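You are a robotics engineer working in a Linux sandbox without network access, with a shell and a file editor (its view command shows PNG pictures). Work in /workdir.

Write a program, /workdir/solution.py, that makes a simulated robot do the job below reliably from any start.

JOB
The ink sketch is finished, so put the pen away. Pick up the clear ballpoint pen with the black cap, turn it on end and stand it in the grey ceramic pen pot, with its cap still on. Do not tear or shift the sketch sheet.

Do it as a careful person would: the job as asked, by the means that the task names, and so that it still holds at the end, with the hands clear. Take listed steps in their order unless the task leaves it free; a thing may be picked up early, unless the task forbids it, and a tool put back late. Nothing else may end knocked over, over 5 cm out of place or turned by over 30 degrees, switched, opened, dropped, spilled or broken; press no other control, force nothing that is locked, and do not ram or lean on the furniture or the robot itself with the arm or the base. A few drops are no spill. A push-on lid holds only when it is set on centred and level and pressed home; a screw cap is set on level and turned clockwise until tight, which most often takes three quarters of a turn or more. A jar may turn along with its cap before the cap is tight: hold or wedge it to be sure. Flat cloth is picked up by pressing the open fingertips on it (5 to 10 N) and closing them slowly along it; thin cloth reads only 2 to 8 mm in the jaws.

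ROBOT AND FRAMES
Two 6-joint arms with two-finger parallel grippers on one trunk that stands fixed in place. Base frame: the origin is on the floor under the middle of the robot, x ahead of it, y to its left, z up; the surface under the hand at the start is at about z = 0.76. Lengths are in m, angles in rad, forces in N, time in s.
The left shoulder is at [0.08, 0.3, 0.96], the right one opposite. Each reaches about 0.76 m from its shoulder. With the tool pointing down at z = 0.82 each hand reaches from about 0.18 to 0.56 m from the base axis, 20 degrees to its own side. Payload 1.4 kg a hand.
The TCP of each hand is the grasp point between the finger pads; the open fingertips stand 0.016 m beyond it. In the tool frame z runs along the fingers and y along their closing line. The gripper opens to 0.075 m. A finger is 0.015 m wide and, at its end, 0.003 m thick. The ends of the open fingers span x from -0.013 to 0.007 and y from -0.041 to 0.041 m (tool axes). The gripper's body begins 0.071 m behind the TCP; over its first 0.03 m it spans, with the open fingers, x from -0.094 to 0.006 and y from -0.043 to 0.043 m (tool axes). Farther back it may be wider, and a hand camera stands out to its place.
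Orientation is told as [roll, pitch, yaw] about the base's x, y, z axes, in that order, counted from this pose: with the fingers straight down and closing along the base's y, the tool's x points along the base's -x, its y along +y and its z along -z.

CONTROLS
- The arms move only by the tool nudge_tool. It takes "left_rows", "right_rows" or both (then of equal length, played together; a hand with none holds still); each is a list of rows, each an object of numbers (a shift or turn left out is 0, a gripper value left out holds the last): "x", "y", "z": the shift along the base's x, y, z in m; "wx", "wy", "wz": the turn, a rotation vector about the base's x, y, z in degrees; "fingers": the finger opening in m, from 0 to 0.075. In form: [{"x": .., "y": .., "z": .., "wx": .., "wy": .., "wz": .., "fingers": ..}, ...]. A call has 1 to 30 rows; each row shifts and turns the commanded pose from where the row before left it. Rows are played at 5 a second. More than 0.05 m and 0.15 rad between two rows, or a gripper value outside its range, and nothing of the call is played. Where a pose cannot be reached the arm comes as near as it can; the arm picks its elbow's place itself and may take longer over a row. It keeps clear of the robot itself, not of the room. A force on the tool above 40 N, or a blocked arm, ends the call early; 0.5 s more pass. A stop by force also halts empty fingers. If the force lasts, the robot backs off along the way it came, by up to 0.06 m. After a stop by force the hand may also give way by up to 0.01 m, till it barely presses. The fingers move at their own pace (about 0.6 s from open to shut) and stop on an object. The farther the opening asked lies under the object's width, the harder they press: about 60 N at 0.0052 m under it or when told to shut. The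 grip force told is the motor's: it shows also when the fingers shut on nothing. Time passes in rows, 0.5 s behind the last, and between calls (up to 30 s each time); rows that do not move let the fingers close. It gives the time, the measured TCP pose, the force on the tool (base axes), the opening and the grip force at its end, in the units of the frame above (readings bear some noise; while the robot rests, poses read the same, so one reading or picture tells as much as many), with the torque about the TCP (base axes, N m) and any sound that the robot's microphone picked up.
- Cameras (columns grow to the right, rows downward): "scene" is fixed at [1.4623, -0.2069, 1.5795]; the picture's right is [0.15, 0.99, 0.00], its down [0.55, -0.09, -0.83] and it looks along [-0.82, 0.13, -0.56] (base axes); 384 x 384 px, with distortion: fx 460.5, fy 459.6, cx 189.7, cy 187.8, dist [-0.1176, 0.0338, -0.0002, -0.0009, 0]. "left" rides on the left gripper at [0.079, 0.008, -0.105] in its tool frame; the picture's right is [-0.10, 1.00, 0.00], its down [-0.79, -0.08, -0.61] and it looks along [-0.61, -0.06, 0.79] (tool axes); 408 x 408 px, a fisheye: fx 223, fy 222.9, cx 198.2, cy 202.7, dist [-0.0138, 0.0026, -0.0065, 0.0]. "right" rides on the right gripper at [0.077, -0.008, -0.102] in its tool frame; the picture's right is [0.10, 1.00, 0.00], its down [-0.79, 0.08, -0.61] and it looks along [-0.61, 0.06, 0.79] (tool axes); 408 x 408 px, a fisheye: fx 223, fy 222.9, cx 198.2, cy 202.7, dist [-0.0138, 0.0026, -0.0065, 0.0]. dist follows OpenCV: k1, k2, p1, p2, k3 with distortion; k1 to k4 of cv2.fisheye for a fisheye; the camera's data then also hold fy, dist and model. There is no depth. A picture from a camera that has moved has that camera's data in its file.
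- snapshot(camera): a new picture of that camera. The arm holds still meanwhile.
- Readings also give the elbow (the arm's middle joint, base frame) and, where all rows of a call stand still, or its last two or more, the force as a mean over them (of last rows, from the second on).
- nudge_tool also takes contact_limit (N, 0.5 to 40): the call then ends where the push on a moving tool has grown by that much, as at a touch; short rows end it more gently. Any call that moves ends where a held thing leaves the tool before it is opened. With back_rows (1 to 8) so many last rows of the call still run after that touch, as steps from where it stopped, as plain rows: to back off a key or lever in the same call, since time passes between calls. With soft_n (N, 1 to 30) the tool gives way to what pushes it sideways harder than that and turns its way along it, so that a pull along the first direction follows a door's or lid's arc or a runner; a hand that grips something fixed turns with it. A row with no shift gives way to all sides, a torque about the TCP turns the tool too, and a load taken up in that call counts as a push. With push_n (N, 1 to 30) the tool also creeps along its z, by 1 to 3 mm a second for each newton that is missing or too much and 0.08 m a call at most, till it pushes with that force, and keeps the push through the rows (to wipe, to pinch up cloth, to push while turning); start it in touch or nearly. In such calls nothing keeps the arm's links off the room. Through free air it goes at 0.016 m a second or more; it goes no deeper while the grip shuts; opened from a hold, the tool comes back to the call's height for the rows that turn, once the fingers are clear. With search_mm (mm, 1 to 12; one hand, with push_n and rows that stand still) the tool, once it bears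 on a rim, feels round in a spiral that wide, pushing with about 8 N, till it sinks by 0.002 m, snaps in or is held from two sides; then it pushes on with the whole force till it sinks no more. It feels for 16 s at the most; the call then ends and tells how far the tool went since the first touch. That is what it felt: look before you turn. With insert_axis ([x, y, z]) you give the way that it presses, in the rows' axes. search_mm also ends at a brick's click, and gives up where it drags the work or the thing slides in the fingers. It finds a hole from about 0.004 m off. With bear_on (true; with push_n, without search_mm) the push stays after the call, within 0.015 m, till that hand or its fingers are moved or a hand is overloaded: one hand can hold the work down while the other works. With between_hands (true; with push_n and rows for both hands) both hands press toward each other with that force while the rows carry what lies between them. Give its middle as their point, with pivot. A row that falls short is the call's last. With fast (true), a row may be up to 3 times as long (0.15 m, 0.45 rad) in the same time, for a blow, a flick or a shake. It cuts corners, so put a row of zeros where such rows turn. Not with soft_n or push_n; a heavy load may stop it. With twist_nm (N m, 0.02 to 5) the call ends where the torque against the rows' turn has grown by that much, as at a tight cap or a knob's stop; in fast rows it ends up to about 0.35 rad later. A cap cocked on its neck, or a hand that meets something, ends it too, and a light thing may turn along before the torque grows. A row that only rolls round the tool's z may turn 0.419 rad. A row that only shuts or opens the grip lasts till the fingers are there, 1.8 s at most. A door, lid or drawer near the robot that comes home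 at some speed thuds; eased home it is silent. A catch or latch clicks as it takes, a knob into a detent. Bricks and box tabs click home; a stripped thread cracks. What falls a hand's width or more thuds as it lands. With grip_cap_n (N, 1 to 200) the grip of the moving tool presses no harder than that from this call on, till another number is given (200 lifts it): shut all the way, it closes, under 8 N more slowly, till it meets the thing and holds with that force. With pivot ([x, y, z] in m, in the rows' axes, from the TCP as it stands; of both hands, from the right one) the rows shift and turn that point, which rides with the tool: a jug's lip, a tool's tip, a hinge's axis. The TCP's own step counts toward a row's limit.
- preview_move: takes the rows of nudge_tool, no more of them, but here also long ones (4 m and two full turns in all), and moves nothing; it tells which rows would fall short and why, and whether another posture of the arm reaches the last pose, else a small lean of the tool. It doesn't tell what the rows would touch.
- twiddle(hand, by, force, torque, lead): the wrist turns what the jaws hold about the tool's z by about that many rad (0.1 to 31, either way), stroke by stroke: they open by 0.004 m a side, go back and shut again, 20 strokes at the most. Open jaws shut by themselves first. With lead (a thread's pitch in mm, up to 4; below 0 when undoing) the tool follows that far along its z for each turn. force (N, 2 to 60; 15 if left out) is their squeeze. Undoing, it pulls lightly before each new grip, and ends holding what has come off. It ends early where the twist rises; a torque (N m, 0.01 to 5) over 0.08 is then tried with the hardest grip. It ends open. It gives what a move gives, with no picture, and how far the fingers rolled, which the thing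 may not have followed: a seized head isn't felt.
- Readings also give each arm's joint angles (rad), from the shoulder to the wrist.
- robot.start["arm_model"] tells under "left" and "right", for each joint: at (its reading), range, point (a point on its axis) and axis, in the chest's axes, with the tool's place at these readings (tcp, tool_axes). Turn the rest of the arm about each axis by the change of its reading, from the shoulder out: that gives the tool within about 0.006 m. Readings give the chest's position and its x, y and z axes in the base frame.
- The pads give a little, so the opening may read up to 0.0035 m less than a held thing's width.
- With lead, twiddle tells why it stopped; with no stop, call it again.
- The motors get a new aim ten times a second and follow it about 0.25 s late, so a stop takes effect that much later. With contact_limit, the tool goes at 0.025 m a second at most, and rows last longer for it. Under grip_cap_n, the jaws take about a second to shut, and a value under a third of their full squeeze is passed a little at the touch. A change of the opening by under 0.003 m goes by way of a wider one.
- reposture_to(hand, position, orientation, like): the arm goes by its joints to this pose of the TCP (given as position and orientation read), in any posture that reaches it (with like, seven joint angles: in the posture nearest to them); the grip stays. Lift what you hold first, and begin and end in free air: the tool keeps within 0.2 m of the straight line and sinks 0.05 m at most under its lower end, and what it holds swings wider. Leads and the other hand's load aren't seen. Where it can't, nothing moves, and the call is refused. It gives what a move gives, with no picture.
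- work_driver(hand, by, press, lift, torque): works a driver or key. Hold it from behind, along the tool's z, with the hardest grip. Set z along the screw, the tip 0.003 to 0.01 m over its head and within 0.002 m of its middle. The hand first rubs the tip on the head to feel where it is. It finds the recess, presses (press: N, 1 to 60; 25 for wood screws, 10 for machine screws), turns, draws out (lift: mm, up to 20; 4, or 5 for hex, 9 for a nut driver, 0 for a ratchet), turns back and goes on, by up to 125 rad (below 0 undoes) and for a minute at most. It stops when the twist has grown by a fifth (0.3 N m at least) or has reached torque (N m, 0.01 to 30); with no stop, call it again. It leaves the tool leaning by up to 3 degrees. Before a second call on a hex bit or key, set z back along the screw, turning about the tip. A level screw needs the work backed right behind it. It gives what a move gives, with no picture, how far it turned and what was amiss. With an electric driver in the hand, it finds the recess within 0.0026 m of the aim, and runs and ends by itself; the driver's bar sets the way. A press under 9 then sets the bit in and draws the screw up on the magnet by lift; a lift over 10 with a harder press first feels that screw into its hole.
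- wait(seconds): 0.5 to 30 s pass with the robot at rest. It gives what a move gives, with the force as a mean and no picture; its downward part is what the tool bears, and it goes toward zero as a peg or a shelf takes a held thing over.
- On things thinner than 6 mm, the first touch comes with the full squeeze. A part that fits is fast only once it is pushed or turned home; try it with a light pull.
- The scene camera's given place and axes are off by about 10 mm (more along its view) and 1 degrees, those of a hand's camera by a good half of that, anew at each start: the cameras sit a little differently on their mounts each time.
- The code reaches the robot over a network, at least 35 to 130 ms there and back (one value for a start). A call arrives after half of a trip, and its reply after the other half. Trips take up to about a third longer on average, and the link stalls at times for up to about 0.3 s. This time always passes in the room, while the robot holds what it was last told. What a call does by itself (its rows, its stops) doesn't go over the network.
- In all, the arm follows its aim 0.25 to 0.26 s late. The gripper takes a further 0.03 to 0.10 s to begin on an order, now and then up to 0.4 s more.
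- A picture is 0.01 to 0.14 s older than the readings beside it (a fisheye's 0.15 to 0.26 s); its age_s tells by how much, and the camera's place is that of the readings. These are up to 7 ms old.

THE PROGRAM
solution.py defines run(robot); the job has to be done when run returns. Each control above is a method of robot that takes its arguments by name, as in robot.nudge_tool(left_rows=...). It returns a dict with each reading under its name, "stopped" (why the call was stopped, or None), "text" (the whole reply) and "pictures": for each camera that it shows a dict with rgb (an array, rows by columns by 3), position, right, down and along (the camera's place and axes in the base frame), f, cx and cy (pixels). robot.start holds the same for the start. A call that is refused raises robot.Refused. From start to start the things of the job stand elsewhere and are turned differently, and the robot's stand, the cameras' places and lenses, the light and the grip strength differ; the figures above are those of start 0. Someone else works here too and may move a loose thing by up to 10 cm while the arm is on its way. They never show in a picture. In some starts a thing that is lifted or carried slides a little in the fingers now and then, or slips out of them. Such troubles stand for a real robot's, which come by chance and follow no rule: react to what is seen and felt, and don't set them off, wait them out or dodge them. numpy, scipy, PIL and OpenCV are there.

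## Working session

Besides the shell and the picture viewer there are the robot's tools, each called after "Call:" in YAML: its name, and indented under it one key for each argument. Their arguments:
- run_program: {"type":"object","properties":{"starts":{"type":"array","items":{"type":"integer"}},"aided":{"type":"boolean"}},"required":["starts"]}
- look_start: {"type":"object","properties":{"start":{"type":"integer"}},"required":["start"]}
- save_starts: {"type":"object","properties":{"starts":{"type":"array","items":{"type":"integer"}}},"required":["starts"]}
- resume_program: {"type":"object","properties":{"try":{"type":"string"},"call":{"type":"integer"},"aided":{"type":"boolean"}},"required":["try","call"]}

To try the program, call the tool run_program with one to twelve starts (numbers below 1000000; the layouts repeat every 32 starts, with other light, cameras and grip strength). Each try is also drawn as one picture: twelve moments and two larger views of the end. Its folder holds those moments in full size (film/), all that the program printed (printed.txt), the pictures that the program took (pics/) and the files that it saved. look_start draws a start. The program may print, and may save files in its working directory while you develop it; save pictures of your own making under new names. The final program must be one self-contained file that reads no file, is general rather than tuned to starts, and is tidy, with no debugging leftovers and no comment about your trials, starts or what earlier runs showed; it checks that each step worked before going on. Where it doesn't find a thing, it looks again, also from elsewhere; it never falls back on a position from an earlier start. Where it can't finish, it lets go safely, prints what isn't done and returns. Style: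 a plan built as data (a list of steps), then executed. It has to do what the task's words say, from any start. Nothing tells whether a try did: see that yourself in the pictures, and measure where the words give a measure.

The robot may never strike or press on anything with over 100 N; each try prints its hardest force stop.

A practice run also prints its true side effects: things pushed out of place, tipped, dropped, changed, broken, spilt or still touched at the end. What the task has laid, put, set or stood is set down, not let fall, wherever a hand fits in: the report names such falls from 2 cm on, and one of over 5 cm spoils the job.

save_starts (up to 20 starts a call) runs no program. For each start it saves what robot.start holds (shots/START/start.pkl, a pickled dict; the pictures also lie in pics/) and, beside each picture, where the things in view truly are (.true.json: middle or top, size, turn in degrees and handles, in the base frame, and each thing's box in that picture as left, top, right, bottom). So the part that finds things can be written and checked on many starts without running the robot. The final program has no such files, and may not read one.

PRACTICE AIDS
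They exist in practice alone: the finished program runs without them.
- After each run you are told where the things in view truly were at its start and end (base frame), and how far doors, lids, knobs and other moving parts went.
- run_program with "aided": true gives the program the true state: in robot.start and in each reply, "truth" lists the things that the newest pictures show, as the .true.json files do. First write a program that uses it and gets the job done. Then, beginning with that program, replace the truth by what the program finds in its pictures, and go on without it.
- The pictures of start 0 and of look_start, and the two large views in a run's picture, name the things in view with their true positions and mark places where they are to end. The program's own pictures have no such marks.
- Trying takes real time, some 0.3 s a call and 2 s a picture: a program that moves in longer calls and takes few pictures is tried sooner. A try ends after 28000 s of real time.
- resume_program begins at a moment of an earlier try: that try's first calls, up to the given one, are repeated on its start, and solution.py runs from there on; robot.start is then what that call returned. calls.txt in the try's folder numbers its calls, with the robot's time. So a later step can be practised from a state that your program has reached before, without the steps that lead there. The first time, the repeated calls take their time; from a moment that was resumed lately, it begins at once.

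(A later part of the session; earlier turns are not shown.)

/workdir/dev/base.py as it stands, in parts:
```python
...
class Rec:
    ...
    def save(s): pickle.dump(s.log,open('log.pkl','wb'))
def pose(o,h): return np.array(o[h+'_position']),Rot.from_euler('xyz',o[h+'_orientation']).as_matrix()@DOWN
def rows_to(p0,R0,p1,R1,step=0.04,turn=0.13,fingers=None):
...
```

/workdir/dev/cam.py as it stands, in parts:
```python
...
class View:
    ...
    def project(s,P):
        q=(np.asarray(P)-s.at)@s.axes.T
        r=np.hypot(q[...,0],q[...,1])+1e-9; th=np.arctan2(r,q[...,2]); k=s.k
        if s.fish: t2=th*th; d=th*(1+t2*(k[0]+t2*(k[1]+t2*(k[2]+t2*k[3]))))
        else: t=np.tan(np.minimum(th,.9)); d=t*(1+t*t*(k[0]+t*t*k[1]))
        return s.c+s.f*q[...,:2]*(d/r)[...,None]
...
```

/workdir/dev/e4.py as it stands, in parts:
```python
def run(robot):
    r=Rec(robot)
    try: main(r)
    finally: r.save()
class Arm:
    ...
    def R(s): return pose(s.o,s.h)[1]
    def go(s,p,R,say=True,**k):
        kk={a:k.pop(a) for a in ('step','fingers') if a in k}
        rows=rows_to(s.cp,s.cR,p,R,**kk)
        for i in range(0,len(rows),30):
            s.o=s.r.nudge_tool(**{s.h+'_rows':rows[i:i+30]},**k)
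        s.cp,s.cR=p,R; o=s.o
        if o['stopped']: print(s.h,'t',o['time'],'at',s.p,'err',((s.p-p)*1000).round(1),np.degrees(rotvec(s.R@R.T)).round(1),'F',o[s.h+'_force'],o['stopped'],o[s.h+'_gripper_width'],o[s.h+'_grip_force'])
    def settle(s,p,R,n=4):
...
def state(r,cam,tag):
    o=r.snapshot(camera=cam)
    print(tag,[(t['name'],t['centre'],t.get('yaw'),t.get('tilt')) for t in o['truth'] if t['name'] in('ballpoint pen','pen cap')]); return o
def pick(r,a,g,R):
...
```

View /workdir/dev/h.png

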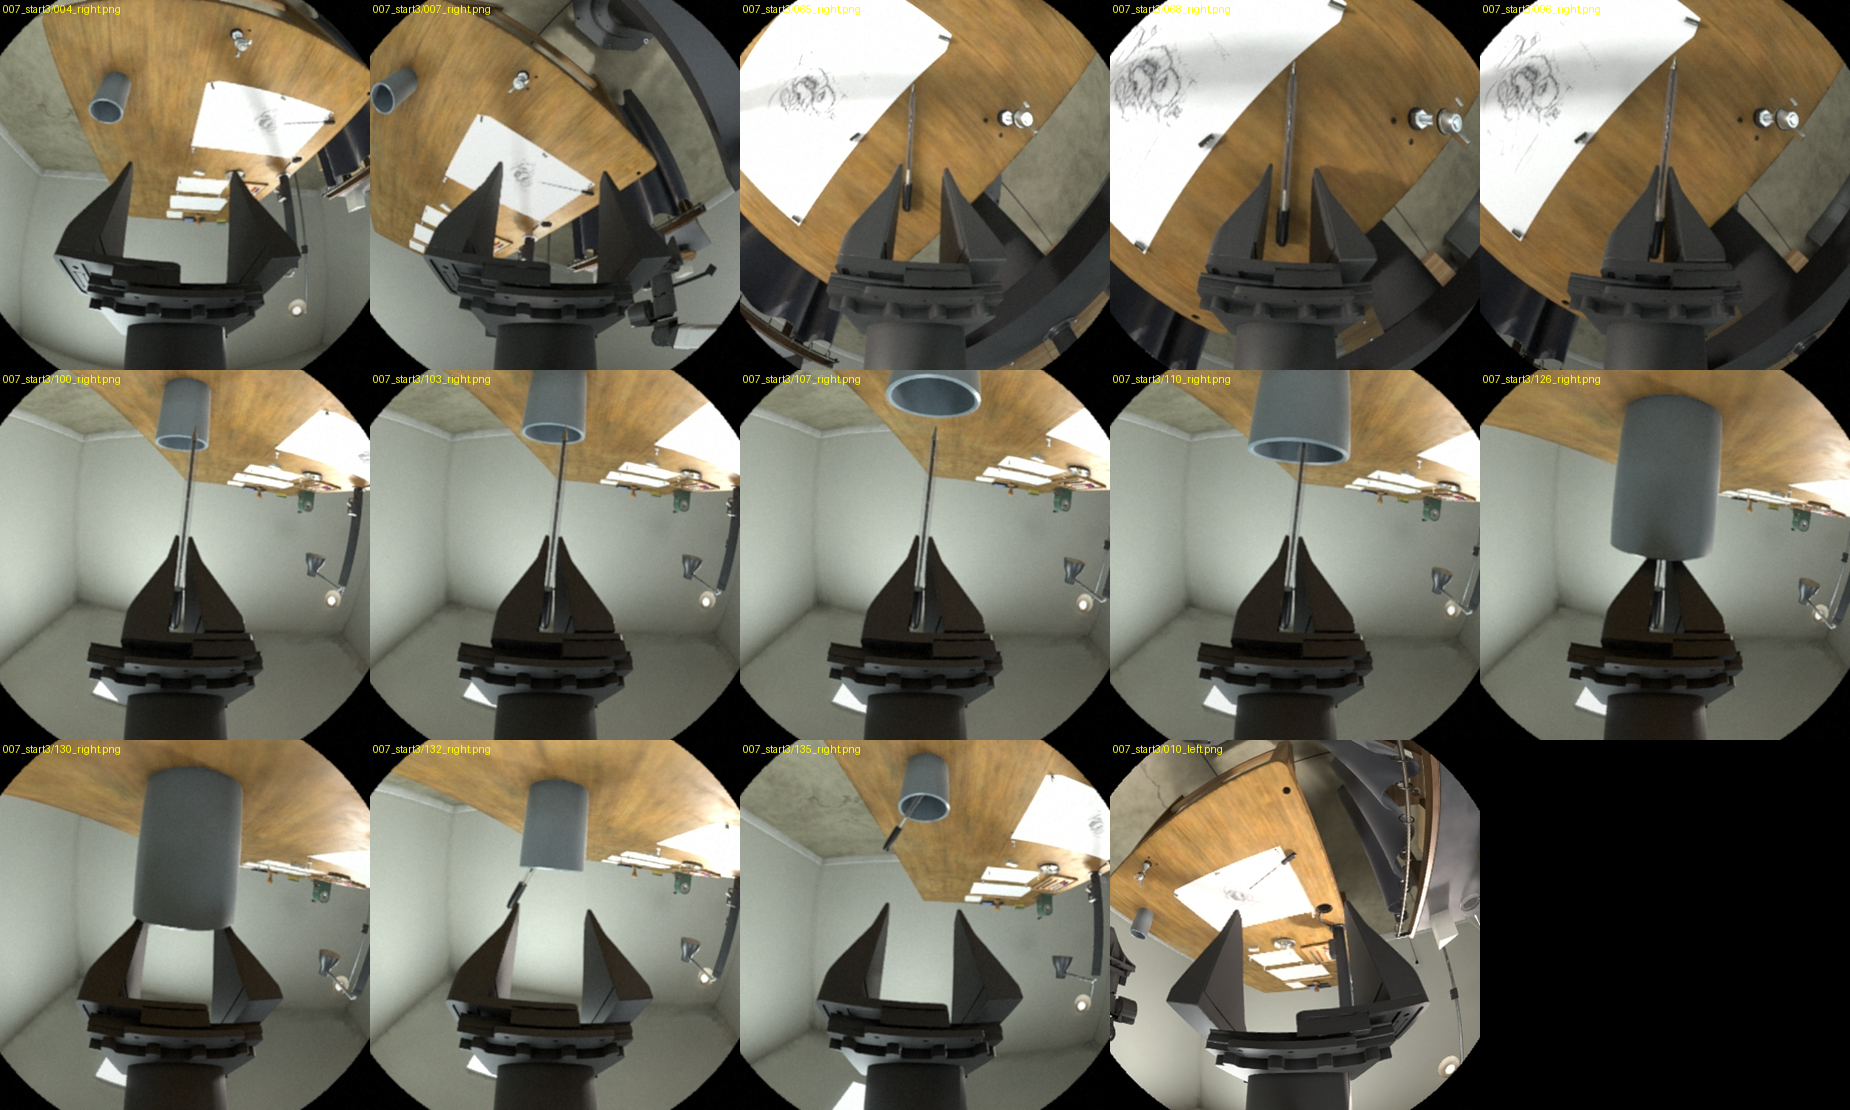

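```bash
cd /workdir; cat > dev/data.py <<'E'
import pickle,glob,os,json,numpy as np
def shots(path):
    """(index, camera, picture, readings, truth) for every picture of a logged try"""
    L=pickle.load(open(path+'/log.pkl','rb')); last=None; out=[]
    for i,(n,k,o) in enumerate(L):
        if 'left_position' in o: last=o
        for c,p in o.get('pictures',{}).items():
            out.append((i,c,p,last,{t['name']:t for t in o.get('truth',[])}))
    return out
E
python3 - <<'E'
import sys; sys.path.insert(0,'dev')
from base import *; from cam import *; from data import *
from PIL import Image
S=shots('runs/007_start3')
L=pickle.load(open('runs/007_start3/log.pkl','rb')); print([o for n,k,o in L if n=='snapshot'][0].keys())
R_=[s for s in S if s[1]=='right']; L_=[s for s in S if s[1]=='left']
def finger(g,s):
    return np.array([[0.002,s*g,0.018],[0.002,s*(g+.004),0.018],[.007,s*g,-.02],[.007,s*(g+.012),-.02],[.007,s*g,-.071],[.007,s*(g+.028),-.071],[-.013,s*g,0.012],[-.07,s*g,-.071]])
ims=[]
for i,h,pic,last,tr in (R_[0],R_[-1],R_[8],L_[1]):
    v=View(pic); p,R=pose(last,h); g=last[h+'_gripper_width']/2
    im=cv2.resize(v.rgb,None,fx=3,fy=3,interpolation=cv2.INTER_CUBIC); im=(255*(im/255)**.6).astype(np.uint8)
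    for s in (-1,1):
        for j,q in enumerate(v.project(p+finger(g,s)@R.T)):
            c=tuple(int(x) for x in q*3+1); cv2.circle(im,c,3,(255,0,0),-1); cv2.putText(im,str(j),c,0,.5,(255,255,0))
    ims.append(im[480:1000,130:1030])
Image.fromarray(np.vstack([np.hstack(ims[:2]),np.hstack(ims[2:])])).save('dev/h.png')
E
```

```text
dict_keys(['stopped', 'text', 'taken', 'truth', 'pictures'])
```

View /workdir/dev/h.png

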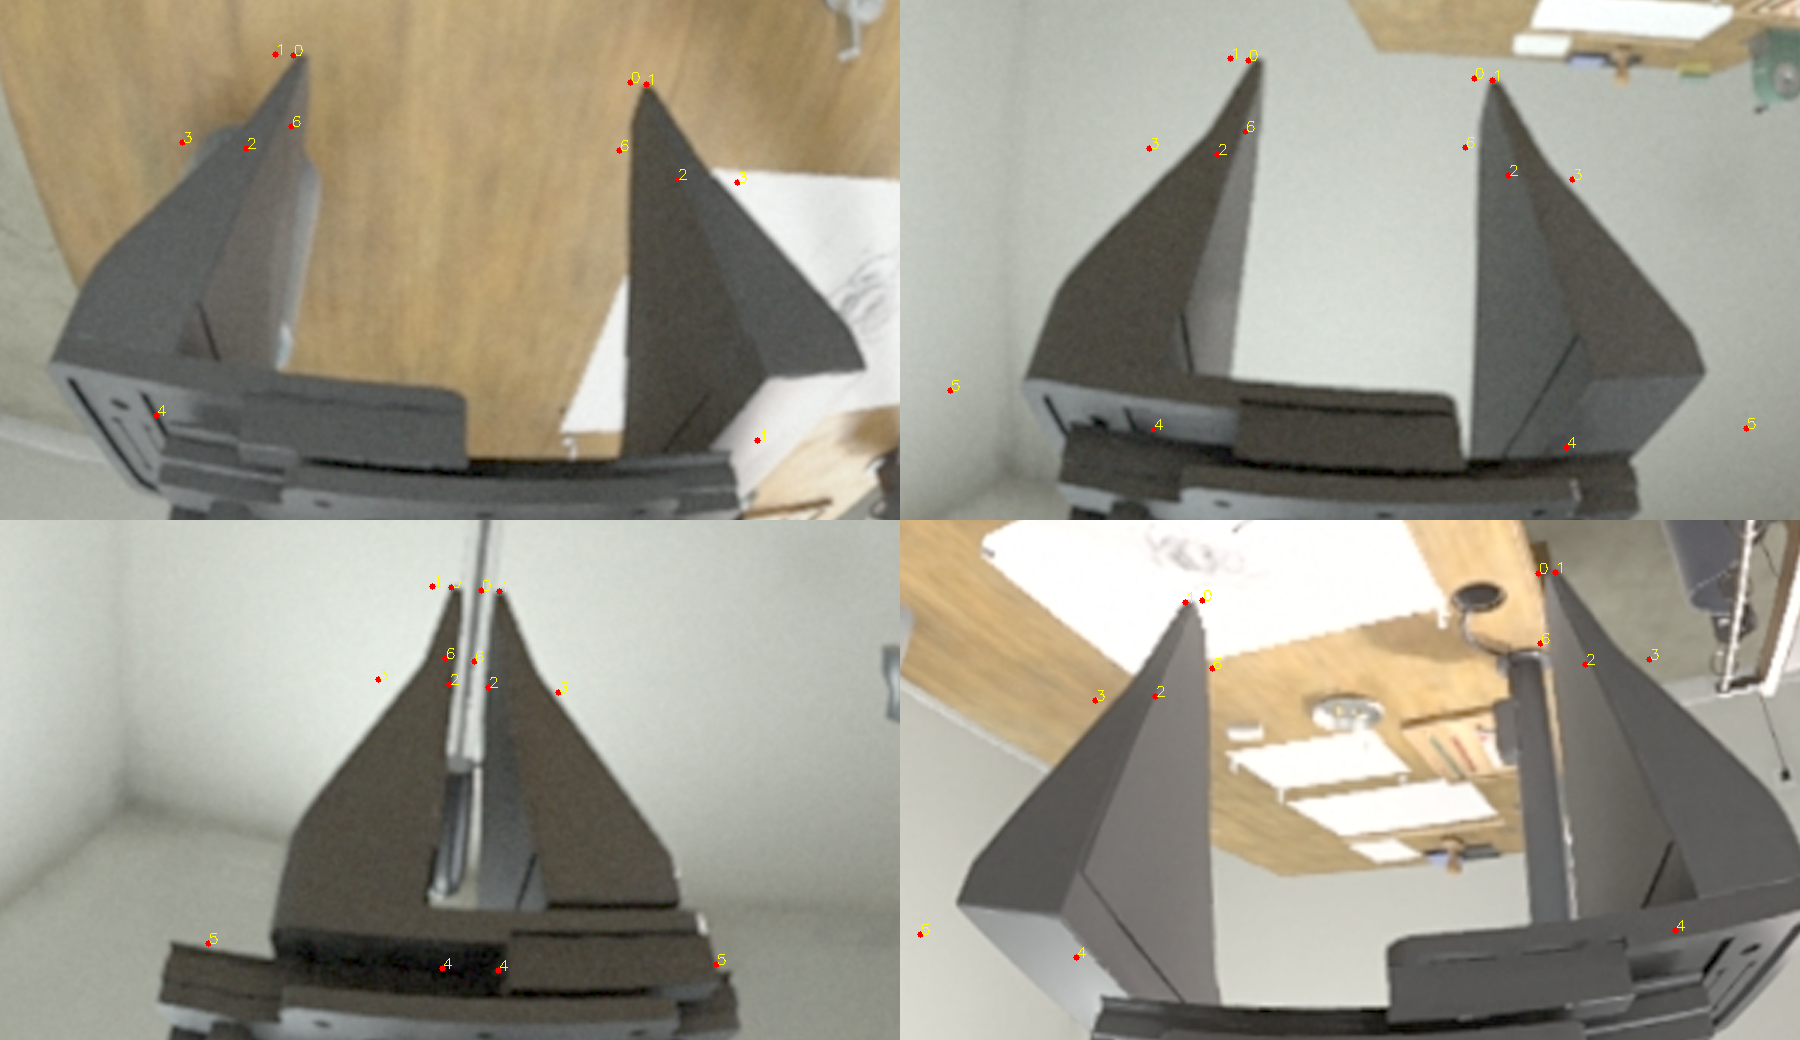

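```bash
mkdir -p /workdir/src; cd /workdir; cat > src/a_head.py <<'E'
"""Stand the capped ballpoint pen in the pen pot.

The hands look the table over, a plan is built as a list of steps, and the steps are run.
Where no single hand can both take the pen and reach the pot, the plan has one hand lay the
pen on a free spot of the table from which it is taken again. Every step checks its outcome;
after a setback the robot looks again and plans anew.
"""
from collections import namedtuple

import cv2
import numpy as np
from scipy import ndimage
from scipy.optimize import least_squares
from scipy.spatial.transform import Rotation

TABLE_Z = 0.76
UP = np.array([0.0, 0.0, 1.0])

PEN_AXIS_Z = TABLE_Z + 0.005
BARREL = 0.126                      # from the writing tip to the mouth of the cap
CAP = 0.038
GRIP_TO_TIP = 0.100                 # where the barrel is pinched

POT_RADIUS = 0.035
POT_WALL = 0.004
POT_HEIGHT = 0.090
POT_DEPTH = 0.086

PINCH = 0.012                       # how far beyond the TCP a thing lying on the table is held
SHOULDER_Y = {"left": 0.3, "right": -0.3}

Pen = namedtuple("Pen", "mouth heading score")      # heading: from the cap toward the tip
Pot = namedtuple("Pot", "rim axis score")           # rim: the middle of the opening


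def level(angle):
    """The horizontal unit vector(s) at this azimuth."""
    angle = np.asarray(angle, float)
    return np.stack([np.cos(angle), np.sin(angle), np.zeros_like(angle)], -1)


def azimuth(vector):
    return np.arctan2(vector[..., 1], vector[..., 0])


def unit(vector):
    return vector / (np.linalg.norm(vector, axis=-1, keepdims=True) + 1e-12)


def wrap(angle):
    return (angle + np.pi) % (2 * np.pi) - np.pi


def grid(*axes):
    """Every combination of the given values, one flat array per axis."""
    return [a.ravel() for a in np.meshgrid(*axes, indexing="ij")]


E
cat > src/b_view.py <<'E'
# ---------------------------------------------------------------- pictures

class View:
    """One picture, with what is needed to look up points of the base frame in it."""

    def __init__(self, picture):
        rgb = cv2.GaussianBlur(np.asarray(picture["rgb"], np.float32), (0, 0), 0.5)
        self.place = np.array(picture["position"], float)
        self.axes = np.array([picture["right"], picture["down"], picture["along"]], float)
        self.focal = np.array([picture["f"], picture.get("fy", picture["f"])])
        self.centre = np.array([picture["cx"], picture["cy"]])
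        self.dist = np.array(picture.get("dist", np.zeros(4)), float)
        self.fisheye = picture.get("model") == "fisheye"
        self.light = np.log(rgb.max(axis=2) + 8)
        soft = cv2.GaussianBlur(rgb, (0, 0), 0.7)
        self.warmth = (soft[..., 0] - soft[..., 2]) / (soft[..., 0] + soft[..., 2] + 16)
        self.clear = np.ones(rgb.shape[:2], np.float32)
        if self.fisheye:
            rows, columns = np.indices(self.clear.shape)
            radius = np.hypot(columns - self.centre[0], rows - self.centre[1])
            self.clear[radius > 1.02 * self.focal[0]] = 0

    def project(self, points):
        q = (np.asarray(points) - self.place) @ self.axes.T
        side = np.hypot(q[..., 0], q[..., 1]) + 1e-9
        angle = np.arctan2(side, q[..., 2])
        if self.fisheye:
            t, terms = np.minimum(angle, 1.4), self.dist[3::-1]
        else:
            t, terms = np.tan(np.minimum(angle, 0.9)), self.dist[1::-1]
        radius = t * np.polyval(np.append(terms, 1.0), t * t)
        return self.centre + self.focal * q[..., :2] * (radius / side)[..., None]

    @staticmethod
    def read(layer, pixels):
        """A layer's values at (column, row) places; NaN outside the picture."""
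        pixels = np.asarray(pixels)
        return ndimage.map_coordinates(layer, [pixels[..., 1], pixels[..., 0]], order=1, cval=np.nan)

    def sample(self, layer, points):
        """A layer's values at points of the base frame; NaN where they are out of sight."""
        pixels = self.project(points)
        return np.where(self.read(self.clear, pixels) > 0.5, self.read(layer, pixels), np.nan)

    def hide_gripper(self, tcp, axes, opening):
        """Mark the pixels that show the camera's own gripper."""
        gap = opening / 2
        finger = np.array([[0.002, gap, 0.018], [0.002, gap + 0.003, 0.018], [-0.013, gap, 0.012],
                           [0.007, gap + 0.024, -0.052], [0.007, gap + 0.024, -0.064],
                           [0.007, gap, -0.064], [-0.07, gap, -0.071], [-0.07, gap + 0.03, -0.071]])
        palm = np.array([[0.007, y, z] for y in (-0.07, -0.03, 0, 0.03, 0.07) for z in (-0.062, -0.14)])
        body = np.zeros(self.clear.shape, np.uint8)
        for part in (finger, finger * [1, -1, 1], palm):
            pixels = self.project(tcp + part @ axes.T).round().astype(np.int32)
            cv2.fillConvexPoly(body, cv2.convexHull(pixels), 1)
        self.clear[cv2.dilate(body, np.ones((3, 3), np.uint8)) > 0] = 0


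MOUNT_SHIFTS = np.stack(grid(*[np.arange(-0.010, 0.0101, 0.0005)] * 2), -1)


def fingertip_votes(view, tcp, axes, opening):
    """How well the fingertips' outline fits the picture for each of MOUNT_SHIFTS.

    The shifts move the camera across its line of sight to the fingertips. Also gives the two
    directions in which they are counted.
    """
    gap = opening / 2
    share = np.linspace(0.05, 1, 8)[:, None]
    outer = (1 - share) * [0.002, gap + 0.002, 0.017] + share * [0.006, gap + 0.007, -0.012]
    inner = (1 - share) * [0.000, gap, 0.016] + share * [-0.026, gap, -0.004]
    end = np.tile([0.002, gap + 0.001, 0.0175], (3, 1))
    outline = np.vstack([outer, inner, end])
    outward = np.repeat([[0, 0.0009, 0], [0, -0.0009, 0], [0.001, 0, 0.001]], [8, 8, 3], axis=0)
    outline, outward = (np.vstack([p, p * [1, -1, 1]]) for p in (outline, outward))
    across = np.array([axes[:, 1], unit(np.cross(axes[:, 1], tcp - view.place))])
    points = tcp + outline @ axes.T - (MOUNT_SHIFTS @ across)[:, None]
    step = (view.read(view.light, view.project(points + outward @ axes.T))
            - view.read(view.light, view.project(points - outward @ axes.T)))
    return np.clip(np.nan_to_num(step), -0.3, 1.0).mean(axis=1), across


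def table_points(step):
    """A square grid over the part of the table that the hands can reach."""
    x, y = np.meshgrid(np.arange(0.08, 0.92, step), np.arange(-0.68, 0.68, step), indexing="ij")
    return np.stack([x, y, np.full_like(x, TABLE_Z)], -1)


def seen_mean(values, least, otherwise=0.0):
    """The mean along the last axis, where at least that share of the values was in sight."""
    seen = np.isfinite(values)
    mean = np.where(seen, values, 0).sum(-1) / np.maximum(seen.sum(-1), 1)
    return np.where(seen.mean(-1) >= least, mean, otherwise)


E
cat > src/c_pen.py <<'E'
# ---------------------------------------------------------------- finding the pen

def ridge(view, points, sideways):
    """How much darker the picture is at the points than on the darker of their two sides."""
    sides = np.fmin(view.sample(view.light, points + sideways), view.sample(view.light, points - sideways))
    return sides - view.sample(view.light, points)


def pen_score(view, middles, headings, sharp=False):
    """0 to 1: is there a black cap at each middle, with a line of ink running on from it?"""
    along = level(headings)[:, None]
    across = level(headings + np.pi / 2)[:, None]
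    middles = middles[:, None]
    pixel = np.linalg.norm(middles - view.place, axis=-1, keepdims=True) / view.focal[0]

    cap = middles + np.linspace(-0.014, 0.014, 7)[:, None] * along
    core = np.fmin(view.sample(view.light, cap + 0.002 * across), view.sample(view.light, cap - 0.002 * across))
    flank = [view.sample(view.light, cap + side * (0.009 + pixel) * across) for side in (-1, 1)]
    narrow = seen_mean(np.clip((np.fmin(*flank) - core) / 0.7, 0, 1), 0.5)
    beyond = view.sample(view.light, middles + np.array([-0.034, -0.030, 0.029, 0.033])[:, None] * along)
    short = seen_mean(np.clip((beyond - seen_mean(core, 0.1)[:, None]) / 0.6, 0, 1), 0.5)

    ink = middles + np.linspace(0.042, 0.128, 24)[:, None] * along
    depth = ridge(view, ink, (0.002 + 1.3 * pixel) * across)
    line = seen_mean(np.clip(depth / (1.0 if sharp else 0.2), 0, 1), 0.6)
    return narrow * (0.4 + 0.6 * short) * line


def dark_spots(view, count):
    """The places on the table that look most like something small and black."""
    step = 0.002
    points = table_points(step) + (PEN_AXIS_Z - TABLE_Z) * UP
    light = view.sample(view.light, points)
    offset = points - view.place
    steep = np.hypot(offset[..., 0], offset[..., 1]) < -2.2 * offset[..., 2]
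    seen = np.isfinite(light) & steep
    light = np.where(seen, light, 9).astype(np.float32)
    closed = cv2.morphologyEx(light, cv2.MORPH_CLOSE, cv2.getStructuringElement(cv2.MORPH_ELLIPSE, (13, 13)))
    dark = np.clip(np.minimum(closed, np.log(160)) - light, 0, 1.2) * seen
    dark = ndimage.gaussian_filter(dark, 0.005 / step)
    peaks = (dark == ndimage.maximum_filter(dark, 7)) & (dark > 0.2)
    return points[peaks][np.argsort(-dark[peaks])[:count]]


def best_pen_near(view, middle, headings, forward, sideways, sharp=False):
    heading, a, b = grid(headings, forward, sideways)
    middles = middle + a[:, None] * level(heading) + b[:, None] * level(heading + np.pi / 2)
    scores = pen_score(view, middles, heading, sharp)
    best = np.argmax(scores)
    return middles[best], heading[best], scores[best]


def cap_middle(view, middle, heading):
    """Slide a cap's length along the pen to where it covers the dark stretch best."""
    along, across = level(heading), level(heading + np.pi / 2)
    stations = np.arange(-0.045, 0.0451, 0.001)
    strip = middle + stations[:, None, None] * along + np.linspace(-0.003, 0.003, 5)[:, None] * across
    light = seen_mean(view.sample(view.light, strip), 0.5, np.nan)
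    if not np.isfinite(light[np.abs(stations) < 0.015]).any():
        return middle
    black = np.nanmedian(light[np.abs(stations) < 0.015])
    dark = np.nan_to_num(np.clip((black + 0.5 - light) / 0.25, -1, 1))
    cover = np.convolve(dark, np.hanning(round(CAP * 1000) + 20) ** 0.3, "same")
    return middle + stations[np.argmax(cover)] * along


def find_pen(view):
    """The pen where it lies on the table, or None."""
    found = []
    for spot in dark_spots(view, 14):
        middle, heading, score = best_pen_near(view, spot, np.radians(np.arange(0, 360, 1.5)),
                                               [-0.008, 0, 0.008], [-0.003, 0, 0.003])
        if score > 0.15:
            found.append(best_pen_near(view, middle, heading + np.radians(np.arange(-3, 3.1, 0.75)),
                                       np.arange(-0.008, 0.009, 0.004), np.arange(-0.003, 0.0031, 0.001)))
    middle, heading, score = max(found, key=lambda f: f[2], default=(None, None, 0))
    if score < 0.5:
        return None
    middle, heading, _ = best_pen_near(view, cap_middle(view, middle, heading),
                                       heading + np.radians(np.arange(-2, 2.1, 0.25)),
                                       [0], np.arange(-0.003, 0.0031, 0.0005), sharp=True)
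    return Pen(middle + CAP / 2 * level(heading), wrap(heading), score)


E
cat > src/d_pot.py <<'E'
# ---------------------------------------------------------------- finding the pot

def pot_frame(view, rim, axis):
    """Unit vectors in the plane of the opening: away from the camera, and across."""
    across = unit(np.cross(axis, rim - view.place))
    return np.cross(across, axis), across


def pot_outline(view, rim, axis, grow=0.0):
    """Points round the pot's silhouette, for one rim or a column of them."""
    away, across = pot_frame(view, rim, axis)
    lean = np.arcsin(np.minimum(POT_RADIUS / np.abs(((rim - view.place) * away).sum(-1)), 0.6))[..., None]
    arc, side = np.linspace(-1, 1, 15), np.linspace(0.1, 0.85, 8)
    edge = np.pi / 2 + lean
    angle = np.concatenate([arc * edge, edge + 0 * side, -edge + 0 * side,
                            np.pi + arc[2:-2] * (np.pi - edge)], -1)[..., None]
    depth = np.concatenate([0 * arc - grow, side * POT_HEIGHT, side * POT_HEIGHT,
                            0 * arc[2:-2] + POT_HEIGHT - 0.002 + grow])[:, None]
    radial = np.cos(angle) * away[..., None, :] + np.sin(angle) * across[..., None, :]
    return rim[..., None, :] + (POT_RADIUS + grow) * radial - depth * axis


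def pot_ring(view, rim, axis, radius):
    """Points round the opening, beginning on the far side."""
    away, across = pot_frame(view, rim, axis)
    angle = np.radians(np.arange(0, 360, 15))[:, None]
    return rim[..., None, :] + radius * (np.cos(angle) * away[..., None, :] + np.sin(angle) * across[..., None, :])


def pot_contrast(view, inside, outside):
    """0 to 1 for pairs of pixels: grey inside, and warmer wood or brighter paper outside."""
    warm = view.read(view.warmth, inside)
    warmer = (view.read(view.warmth, outside) - warm) / 0.2
    brighter = (view.read(view.light, outside) - view.read(view.light, inside) - 0.3) / 0.5
    contrast = np.clip(np.maximum(warmer, np.minimum(brighter, 0.7)), 0, 1) * np.clip((0.22 - warm) / 0.12, 0, 1)
    return np.where(view.read(view.clear, inside) * view.read(view.clear, outside) > 0.5, contrast, np.nan)


def pot_score(view, rim, axis, slack):
    """0 to 1: is there a grey cylinder of the pot's size, dark in its opening, under each rim?"""
    inside, outside = (view.project(pot_outline(view, rim, axis, s * slack)) for s in (-1, 1))
    outline = seen_mean(pot_contrast(view, inside, outside), 0.35)
    mouth = pot_ring(view, rim, axis, 0.016)
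    body = np.concatenate([mouth[..., ::4, :] - d * axis for d in (0, 0.025, 0.05, 0.07)], -2)
    grey = seen_mean(np.clip((0.2 - view.sample(view.warmth, body)) / 0.1, 0, 1), 0.25)
    dark = seen_mean(np.clip((np.log(190) - view.sample(view.light, mouth)) / 0.3, 0, 1), 0.4)
    return outline * grey * dark


def fit_pot(view, rim):
    """Pull the pot's outline and the inner edge of its lip onto the edges in the picture."""
    def shape(values, grow=0.0):
        centre, axis = rim + values[:3], unit(np.append(values[3:], 1.0))
        return view.project(np.vstack([pot_outline(view, centre, axis, grow),
                                       pot_ring(view, centre, axis, POT_RADIUS - POT_WALL - grow)]))

    values = np.zeros(5)
    scale = view.focal[0] / np.linalg.norm(rim - view.place)
    for reach in (0.012, 0.007, 0.004, 0.003):
        pixels = shape(values)
        tangent = unit(np.gradient(pixels, axis=0))
        normal = unit(shape(values, 0.002) - pixels)
        ring = slice(len(pixels) - 24, None)
        across = tangent[ring] @ [[0, 1], [-1, 0]]
        normal[ring] = across * -np.sign((across * normal[ring]).sum(-1, keepdims=True))
        offsets = np.linspace(-1, 1, 25) * max(reach * scale, 2.0)
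        probes = pixels[:, None] + offsets[:, None] * normal[:, None]
        inner, outer = probes - normal[:, None], probes + normal[:, None]
        brighter = view.read(view.light, outer) - view.read(view.light, inner)
        strength = 3 * (view.read(view.warmth, outer) - view.read(view.warmth, inner)) + 0.4 * np.abs(brighter)
        strength[ring] = brighter[ring] * (reach < 0.005)
        strength = np.nan_to_num(strength * view.read(view.clear, inner) * view.read(view.clear, outer))
        best = strength.argmax(axis=1)
        weight = np.clip(strength.max(axis=1) / 0.3, 0, 1) * np.isfinite(view.read(view.light, pixels))
        edges = probes[np.arange(len(best)), best]

        def misfit(v):
            return np.concatenate([weight * ((shape(v) - edges) * normal).sum(-1), v / [0.1, 0.1, 0.015, 0.06, 0.06]])

        values = least_squares(misfit, values, loss="cauchy", x_scale=[0.01, 0.01, 0.01, 0.1, 0.1]).x
    return rim + values[:3], unit(np.append(values[3:], 1.0))


def find_pot(view, near=None):
    """The pot, anywhere on the table or within a few centimetres of a given rim, or None."""
    if near is None:
        step = 0.007
        rims = table_points(step).reshape(-1, 3) + POT_HEIGHT * UP
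        rims = rims[view.sample(view.warmth, rims) < 0.2]
    else:
        step = 0.005
        rims = near + np.stack(grid(*[np.arange(-0.03, 0.031, step)] * 2, [-0.01, 0, 0.01]), -1)
    scores = pot_score(view, rims, UP, step)
    found = []
    while len(found) < 3 and len(scores) and scores.max() > 0.35:
        start = rims[np.argmax(scores)]
        scores[np.linalg.norm(rims - start, axis=1) < 0.06] = 0
        rim, axis = fit_pot(view, start)
        slack = 0.001 + 2 * np.linalg.norm(rim - view.place) / view.focal[0]
        if abs(rim[2] - TABLE_Z - POT_HEIGHT) < 0.05:
            found.append(Pot(rim, axis, float(pot_score(view, rim, axis, slack))))
    pot = max(found, key=lambda p: p.score, default=None)
    return pot if pot and pot.score > 0.55 else None


E
cat > dev/vis.py <<'E'
import sys,os,pickle,json,time,glob
sys.path.insert(0,'/workdir/dev')
import numpy as np, cv2
from PIL import Image
from data import shots
src=''.join(open(f).read() for f in sorted(glob.glob('/workdir/src/*.py')))
exec(compile(src,'src','exec'))
np.set_printoptions(precision=4,suppress=True,linewidth=200)
def rd(o,h): return np.array(o[h+'_position']),Rotation.from_euler('xyz',o[h+'_orientation']).as_matrix()@np.diag([-1.,1,-1]),o[h+'_gripper_width']
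def mk(c,pic,o,shift=None):
    v=View(pic)
    if c!='scene':
        t,A,w=rd(o,c); votes,ac=fingertip_votes(v,t,A,w); v.shift=MOUNT_SHIFTS[votes.argmax()]; v.vote=votes.max()
        v.place=v.place+(v.shift if shift is None else shift)@ac; v.hide_gripper(t,A,w)
    v.rgb=pic['rgb']; return v
def starts():
    for s in sorted(map(int,os.listdir('/workdir/shots'))):
        d=pickle.load(open(f'/workdir/shots/{s}/start.pkl','rb')); T={}
        for c in ('scene','left','right'):
            for t in json.load(open(f'/workdir/shots/{s}/pics/000_{c}.true.json'))['things']: T[t['name']]=t
        for c,p in d['pictures'].items(): yield s,c,p,d,T
def pen_err(p,T):
    if p is None: return None
    if 'pen cap' not in T or 'ballpoint pen' not in T: return '?',round(p.score,2)
    a,b=np.array(T['ballpoint pen']['centre']),np.array(T['pen cap']['centre']); h=azimuth(a-b); e=p.mouth-(b+0.019*level(h))
    return 'al %.0f lat %.0f ang %.1f s %.2f'%(e@level(h)*1e3,e@level(h+np.pi/2)*1e3,np.degrees(wrap(p.heading-h)),p.score)
def pot_err(p,T):
    if p is None: return None
    if 'pen pot' not in T: return '?',p.rim,round(p.score,2)
    return '%s ax %s s %.2f'%(((p.rim-T['pen pot']['centre']-0.045*UP)*1e3).round(),np.degrees(p.axis[:2]).round(),p.score)
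def draw(v,pen=None,pot=None,k=2,txt=''):
    im=cv2.resize(np.ascontiguousarray(v.rgb),None,fx=k,fy=k,interpolation=cv2.INTER_CUBIC)
    def dots(P,c):
        for q in v.project(P): cv2.circle(im,tuple(int(x) for x in (q+.5)*k),1,c,-1)
    if pen: dots(pen.mouth+np.array([-CAP,0,.03,.06,.09,BARREL])[:,None]*level(pen.heading),(255,0,0))
    if pot: dots(pot_outline(v,pot.rim,pot.axis),(255,0,0)); dots(pot_ring(v,pot.rim,pot.axis,POT_RADIUS-POT_WALL),(0,255,0))
    cv2.putText(im,txt,(3,12),0,.45,(255,255,0))
    return cv2.resize(im,(408*k,408*k))
def sheet(ims,cols,out='/workdir/dev/h.png'):
    while len(ims)%cols: ims.append(0*ims[0])
    Image.fromarray(np.vstack([np.hstack(ims[i:i+cols]) for i in range(0,len(ims),cols)])).save(out)
E
python3 - <<'E'
import sys; sys.path.insert(0,'dev')
from vis import *
for r in ('007_start3','007_start5'):
  for i,c,pic,o,T in shots('runs/'+r):
    v=mk(c,pic,o); t0=time.time(); p=find_pen(v); t1=time.time(); q=find_pot(v); t2=time.time()
    print(r[-1],i,c,(v.shift*1e3).round(1) if c!='scene' else '','z%.3f'%o[c+'_position'][2] if c!='scene' else '','| pen',pen_err(p,T),'| pot',pot_err(q,T))
print(t1-t0,t2-t1)
E
```

```text
3 0 scene   | pen al -230 lat 4 ang 62.0 s 0.54 | pot [-4.  7. -5.] ax [-1. -2.] s 0.94
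3 0 right [-2.  1.] z0.885 | pen None | pot [155. 647.   6.] ax [-2.  1.] s 0.66
3 0 left [ 0.5 -0.5] z0.885 | pen None | pot None
3 4 right [-2.5  0. ] z1.060 | pen al 174 lat -279 ang -24.0 s 0.53 | pot [25. -2.  9.] ax [-2. -0.] s 1.00
3 6 right [-3.5  1. ] z1.043 | pen al -219 lat -107 ang 147.3 s 0.60 | pot [20. 12. -8.] ax [-1. -3.] s 1.00
3 9 left [-0.5 -2. ] z1.038 | pen al 72 lat -276 ang -22.0 s 0.64 | pot [-15. -19. -16.] ax [-1. -6.] s 0.74
3 11 left [ 0. -1.] z1.038 | pen al -230 lat 156 ang -111.2 s 0.68 | pot None
3 13 left [-0.5  0.5] z0.881 | pen al 8 lat 2 ang -2.7 s 1.00 | pot None
3 17 left [0. 0.] z0.789 | pen al 13 lat 2 ang -1.5 s 0.99 | pot None
3 22 left [ 0.  -0.5] z0.789 | pen al 10 lat 1 ang -1.7 s 0.99 | pot None
3 34 left [-0.5  0. ] z0.785 | pen al 10 lat 2 ang -2.7 s 0.76 | pot None
3 36 left [-0.5 -0.5] z0.840 | pen al 60 lat -3 ang -2.4 s 0.90 | pot None
3 38 left [ 1. -1.] z0.842 | pen al 67 lat -6 ang -0.9 s 0.94 | pot None
3 51 left [ 0.  -0.5] z0.782 | pen al 13 lat -4 ang -1.0 s 0.96 | pot None
3 53 left [ 0. -1.] z0.865 | pen al 11 lat -3 ang -1.5 s 0.85 | pot None
3 56 right [-2.5  1.5] z0.882 | pen None | pot None
3 59 right [-2.5  1.5] z0.799 | pen al -20 lat 4 ang 0.5 s 0.68 | pot None
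3 73 right [-2.5  1. ] z0.780 | pen al -19 lat 3 ang 0.7 s 0.65 | pot None
3 82 right [-2.5  0.5] z0.781 | pen None | pot None
3 84 right [-2.5  1. ] z0.839 | pen None | pot None
3 87 right [-2.5  0.5] z0.979 | pen None | pot [ 8. -4. 20.] ax [-7.  1.] s 0.99
3 89 right [-2.5  0.5] z0.975 | pen None | pot [14. -6. 18.] ax [-3.  0.] s 0.98
3 90 scene   | pen al 384 lat -608 ang -151.8 s 0.52 | pot [-4.  7. -5.] ax [-1. -1.] s 0.95
3 93 right [-3.  1.] z0.978 | pen None | pot [10. -5. 14.] ax [-3.  1.] s 1.00
3 94 scene   | pen None | pot [-4.  7. -5.] ax [-1. -1.] s 0.95
3 96 right [-2.  0.] z0.932 | pen None | pot [28. -2. 12.] ax [-4.  1.] s 0.66
3 110 right [-2.5  3.5] z0.868 | pen None | pot None
3 111 scene   | pen al -131 lat 380 ang -71.6 s 0.60 | pot [ -8.   2. -10.] ax [-2. -2.] s 0.84
3 114 right [-2.   2.5] z0.868 | pen None | pot [ 5. -2.  9.] ax [-6.  2.] s 0.61
3 116 right [-3.   0.5] z0.900 | pen None | pot [ 5. -2. 16.] ax [-5.  1.] s 0.67
3 117 scene   | pen al 79 lat 450 ang 111.3 s 0.54 | pot [-1. 10. -2.] ax [-1. -2.] s 0.93
3 119 right [-3.   0.5] z1.021 | pen al -198 lat -202 ang -144.4 s 0.74 | pot [14. -6.  9.] ax [-1.  1.] s 0.99
5 0 scene   | pen al -26 lat 10 ang 0.4 s 0.55 | pot [-10.  15.  -6.] ax [-1. -1.] s 1.00
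5 0 right [ 9.5 -3.5] z0.884 | pen al 267 lat -492 ang -23.6 s 0.51 | pot [14.  4.  9.] ax [ 1. -0.] s 1.00
5 0 left [ 4.  -3.5] z0.890 | pen al 302 lat 425 ang 62.7 s 0.63 | pot [-15. -19. -21.] ax [ 3. -1.] s 0.81
5 4 right [10.  -3.5] z1.061 | pen None | pot [15. 14.  4.] ax [ 1. -1.] s 1.00
5 6 right [ 9. -4.] z1.040 | pen None | pot [ 8. 12. -2.] ax [ 2. -1.] s 1.00
5 9 left [ 4. -4.] z1.035 | pen None | pot [-11.  -4. -30.] ax [ 4. -5.] s 0.98
5 11 left [ 3.5 -3.5] z1.041 | pen al -14 lat 11 ang -5.1 s 0.98 | pot [-24. -20. -32.] ax [ 4. -4.] s 0.96
5 13 left [ 3.5 -4. ] z0.880 | pen al -7 lat -5 ang -3.3 s 0.75 | pot None
5 17 left [ 3.5 -4. ] z0.794 | pen al 3 lat -5 ang -3.3 s 0.55 | pot None
5 31 left [ 3. -4.] z0.774 | pen al 6 lat -4 ang -4.6 s 0.72 | pot None
5 39 left [ 3.5 -4. ] z0.775 | pen None | pot None
5 41 left [ 3.5 -3.5] z0.840 | pen al 64 lat -16 ang -5.1 s 0.57 | pot None
5 43 left [ 3.  -4.5] z0.849 | pen al 81 lat -10 ang -5.0 s 0.84 | pot None
5 61 left [ 3.  -4.5] z0.775 | pen al 9 lat 2 ang -3.6 s 1.00 | pot None
5 63 left [ 3.  -4.5] z0.859 | pen al 9 lat -4 ang -3.7 s 0.78 | pot None
5 66 left [ 4.5 -4.5] z0.880 | pen al 6 lat -6 ang -3.2 s 0.98 | pot None
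5 69 left [ 4. -4.] z0.795 | pen al 6 lat -3 ang -3.2 s 0.99 | pot None
5 82 left [ 4.5 -4. ] z0.778 | pen al 1 lat -2 ang -3.2 s 0.94 | pot None
5 91 left [ 4. -5.] z0.779 | pen None | pot None
5 93 left [ 4. -4.] z0.842 | pen al 105 lat -3 ang 176.8 s 0.88 | pot None
5 96 left [ 3. -5.] z0.981 | pen None | pot [ 17.   6. -21.] ax [ 3. -5.] s 0.66
5 98 left [ 4.  -4.5] z0.976 | pen al 236 lat 147 ang 29.4 s 0.61 | pot [ 14.  10. -17.] ax [ 2. -5.] s 0.69
5 99 scene   | pen None | pot [-9. 15. -5.] ax [-0. -1.] s 1.00
5 103 left [ 3.5 -4.5] z0.972 | pen al 220 lat 138 ang 29.2 s 0.72 | pot None
5 104 scene   | pen None | pot [-9. 15. -5.] ax [-0. -1.] s 1.00
5 106 left [ 3.5 -5. ] z0.932 | pen None | pot [ 14.   7. -13.] ax [ 2. -5.] s 0.63
5 124 left [ 3. -5.] z0.861 | pen None | pot None
5 125 scene   | pen None | pot [-9. 15. -6.] ax [-0. -2.] s 0.94
5 128 left [ 3. -4.] z0.856 | pen None | pot None
5 130 left [ 3.5 -4.5] z0.886 | pen None | pot [ 12.   4. -21.] ax [-3. -2.] s 0.66
5 131 scene   | pen al -125 lat 16 ang -176.0 s 0.77 | pot [-9. 14. -5.] ax [-0. -1.] s 0.99
5 133 left [ 3.5 -5. ] z1.008 | pen None | pot [  7.  12. -18.] ax [ 1. -4.] s 0.95
0.14587020874023438 0.30750322341918945
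```

```bash
cd /workdir; python3 - <<'E'
import sys; sys.path.insert(0,'dev')
from vis import *
ims=[]
for r,idx in (('007_start3',(4,6,9,11,56,59)),('007_start5',(0,13,17,98,103,130))):
  for i,c,pic,o,T in shots('runs/'+r):
    if i in idx and c!='scene' and not (i==0 and c=='right'):
        v=mk(c,pic,o); im=draw(v,find_pen(v),find_pot(v),k=2,txt=f'{r[-1]} {i}')
        ims.append(cv2.resize(im[:600,58:758],(466,400),interpolation=cv2.INTER_AREA))
sheet(ims,4)
E
```

```text
(no output)
```

View /workdir/dev/h.png

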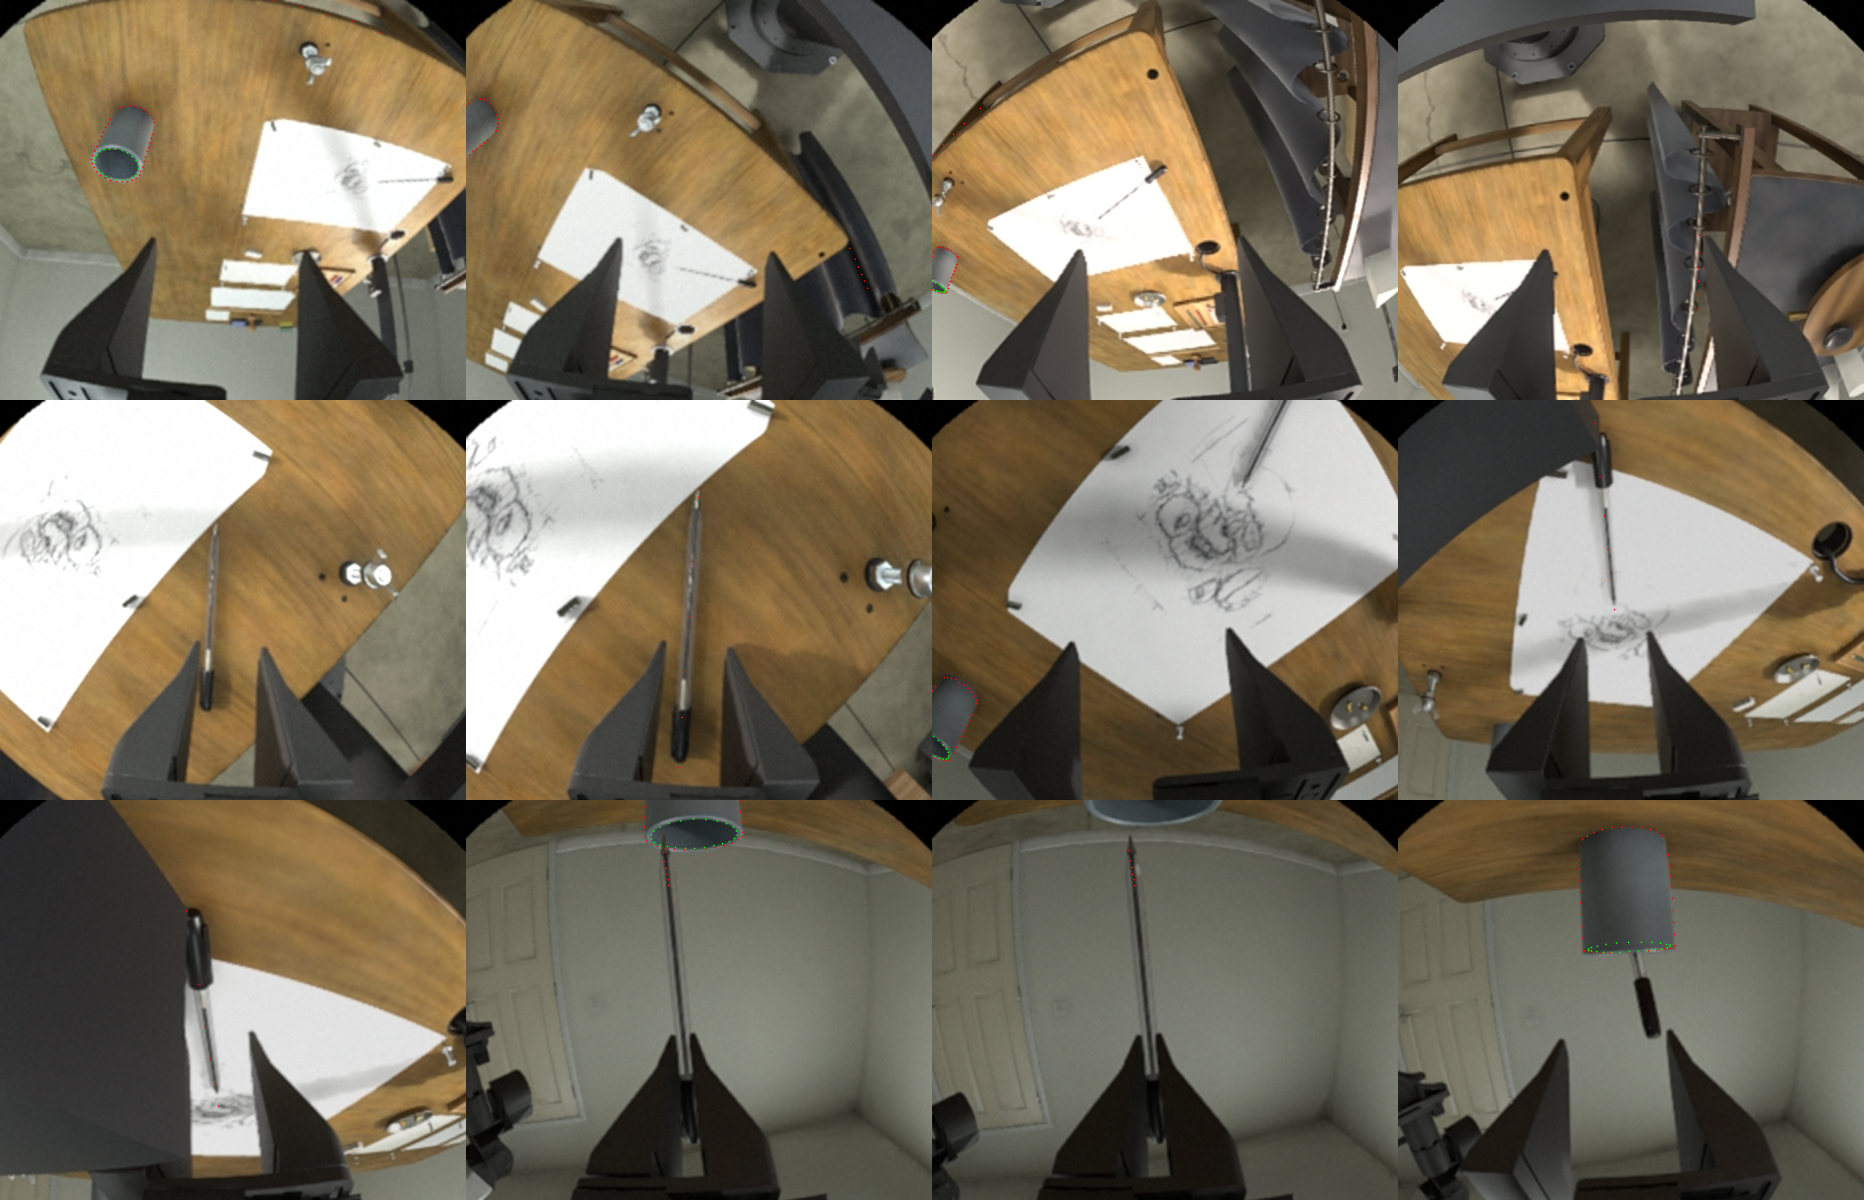

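```bash
cd /workdir; python3 - <<'E'
import sys; sys.path.insert(0,'dev')
from vis import *
ims=[]
for s,c,p,d,T in starts():
    if c=='scene' and s in (5,7,11,21):
        v=mk(c,p,d); im=cv2.resize((255*(p['rgb']/255)**.6).astype(np.uint8),None,fx=1.2,fy=1.2,interpolation=cv2.INTER_CUBIC)
        C=np.array([[x,y,z] for x in (-0.03,0.15) for y in (-0.39,0.39) for z in (0.84,0.90)])
        for a in C:
            for b in C:
                if (a!=b).sum()==1:
                    for q in v.project(np.linspace(a,b,14)): cv2.circle(im,tuple(int(x) for x in q*1.2),1,(255,0,0),-1)
        ims.append(im[:330])
top=np.hstack(ims); st=[]
for r,idx in (('007_start3',(56,59,73,53,9,17)),('007_start5',(17,69))):
  for i,c,pic,o,T in shots('runs/'+r):
    if i in idx:
        v=mk(c,pic,o); a,b=np.array(T['ballpoint pen']['centre']),np.array(T['pen cap']['centre']); h=azimuth(a-b)
        P=b+np.arange(-.06,.17,.00025)[None,:,None]*level(h)+np.arange(-.022,.022,.00025)[:,None,None]*level(h+np.pi/2)
        q=v.project(P).astype(np.float32); st.append(cv2.remap(np.ascontiguousarray(pic['rgb']),q[...,0],q[...,1],cv2.INTER_CUBIC))
S=np.vstack([np.hstack(st[i:i+2]) for i in range(0,8,2)])
w=min(S.shape[1],top.shape[1]); Image.fromarray(np.vstack([top[:,:w],S[:,:w]])).save('dev/h.png')
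E
```

```text
(no output)
```

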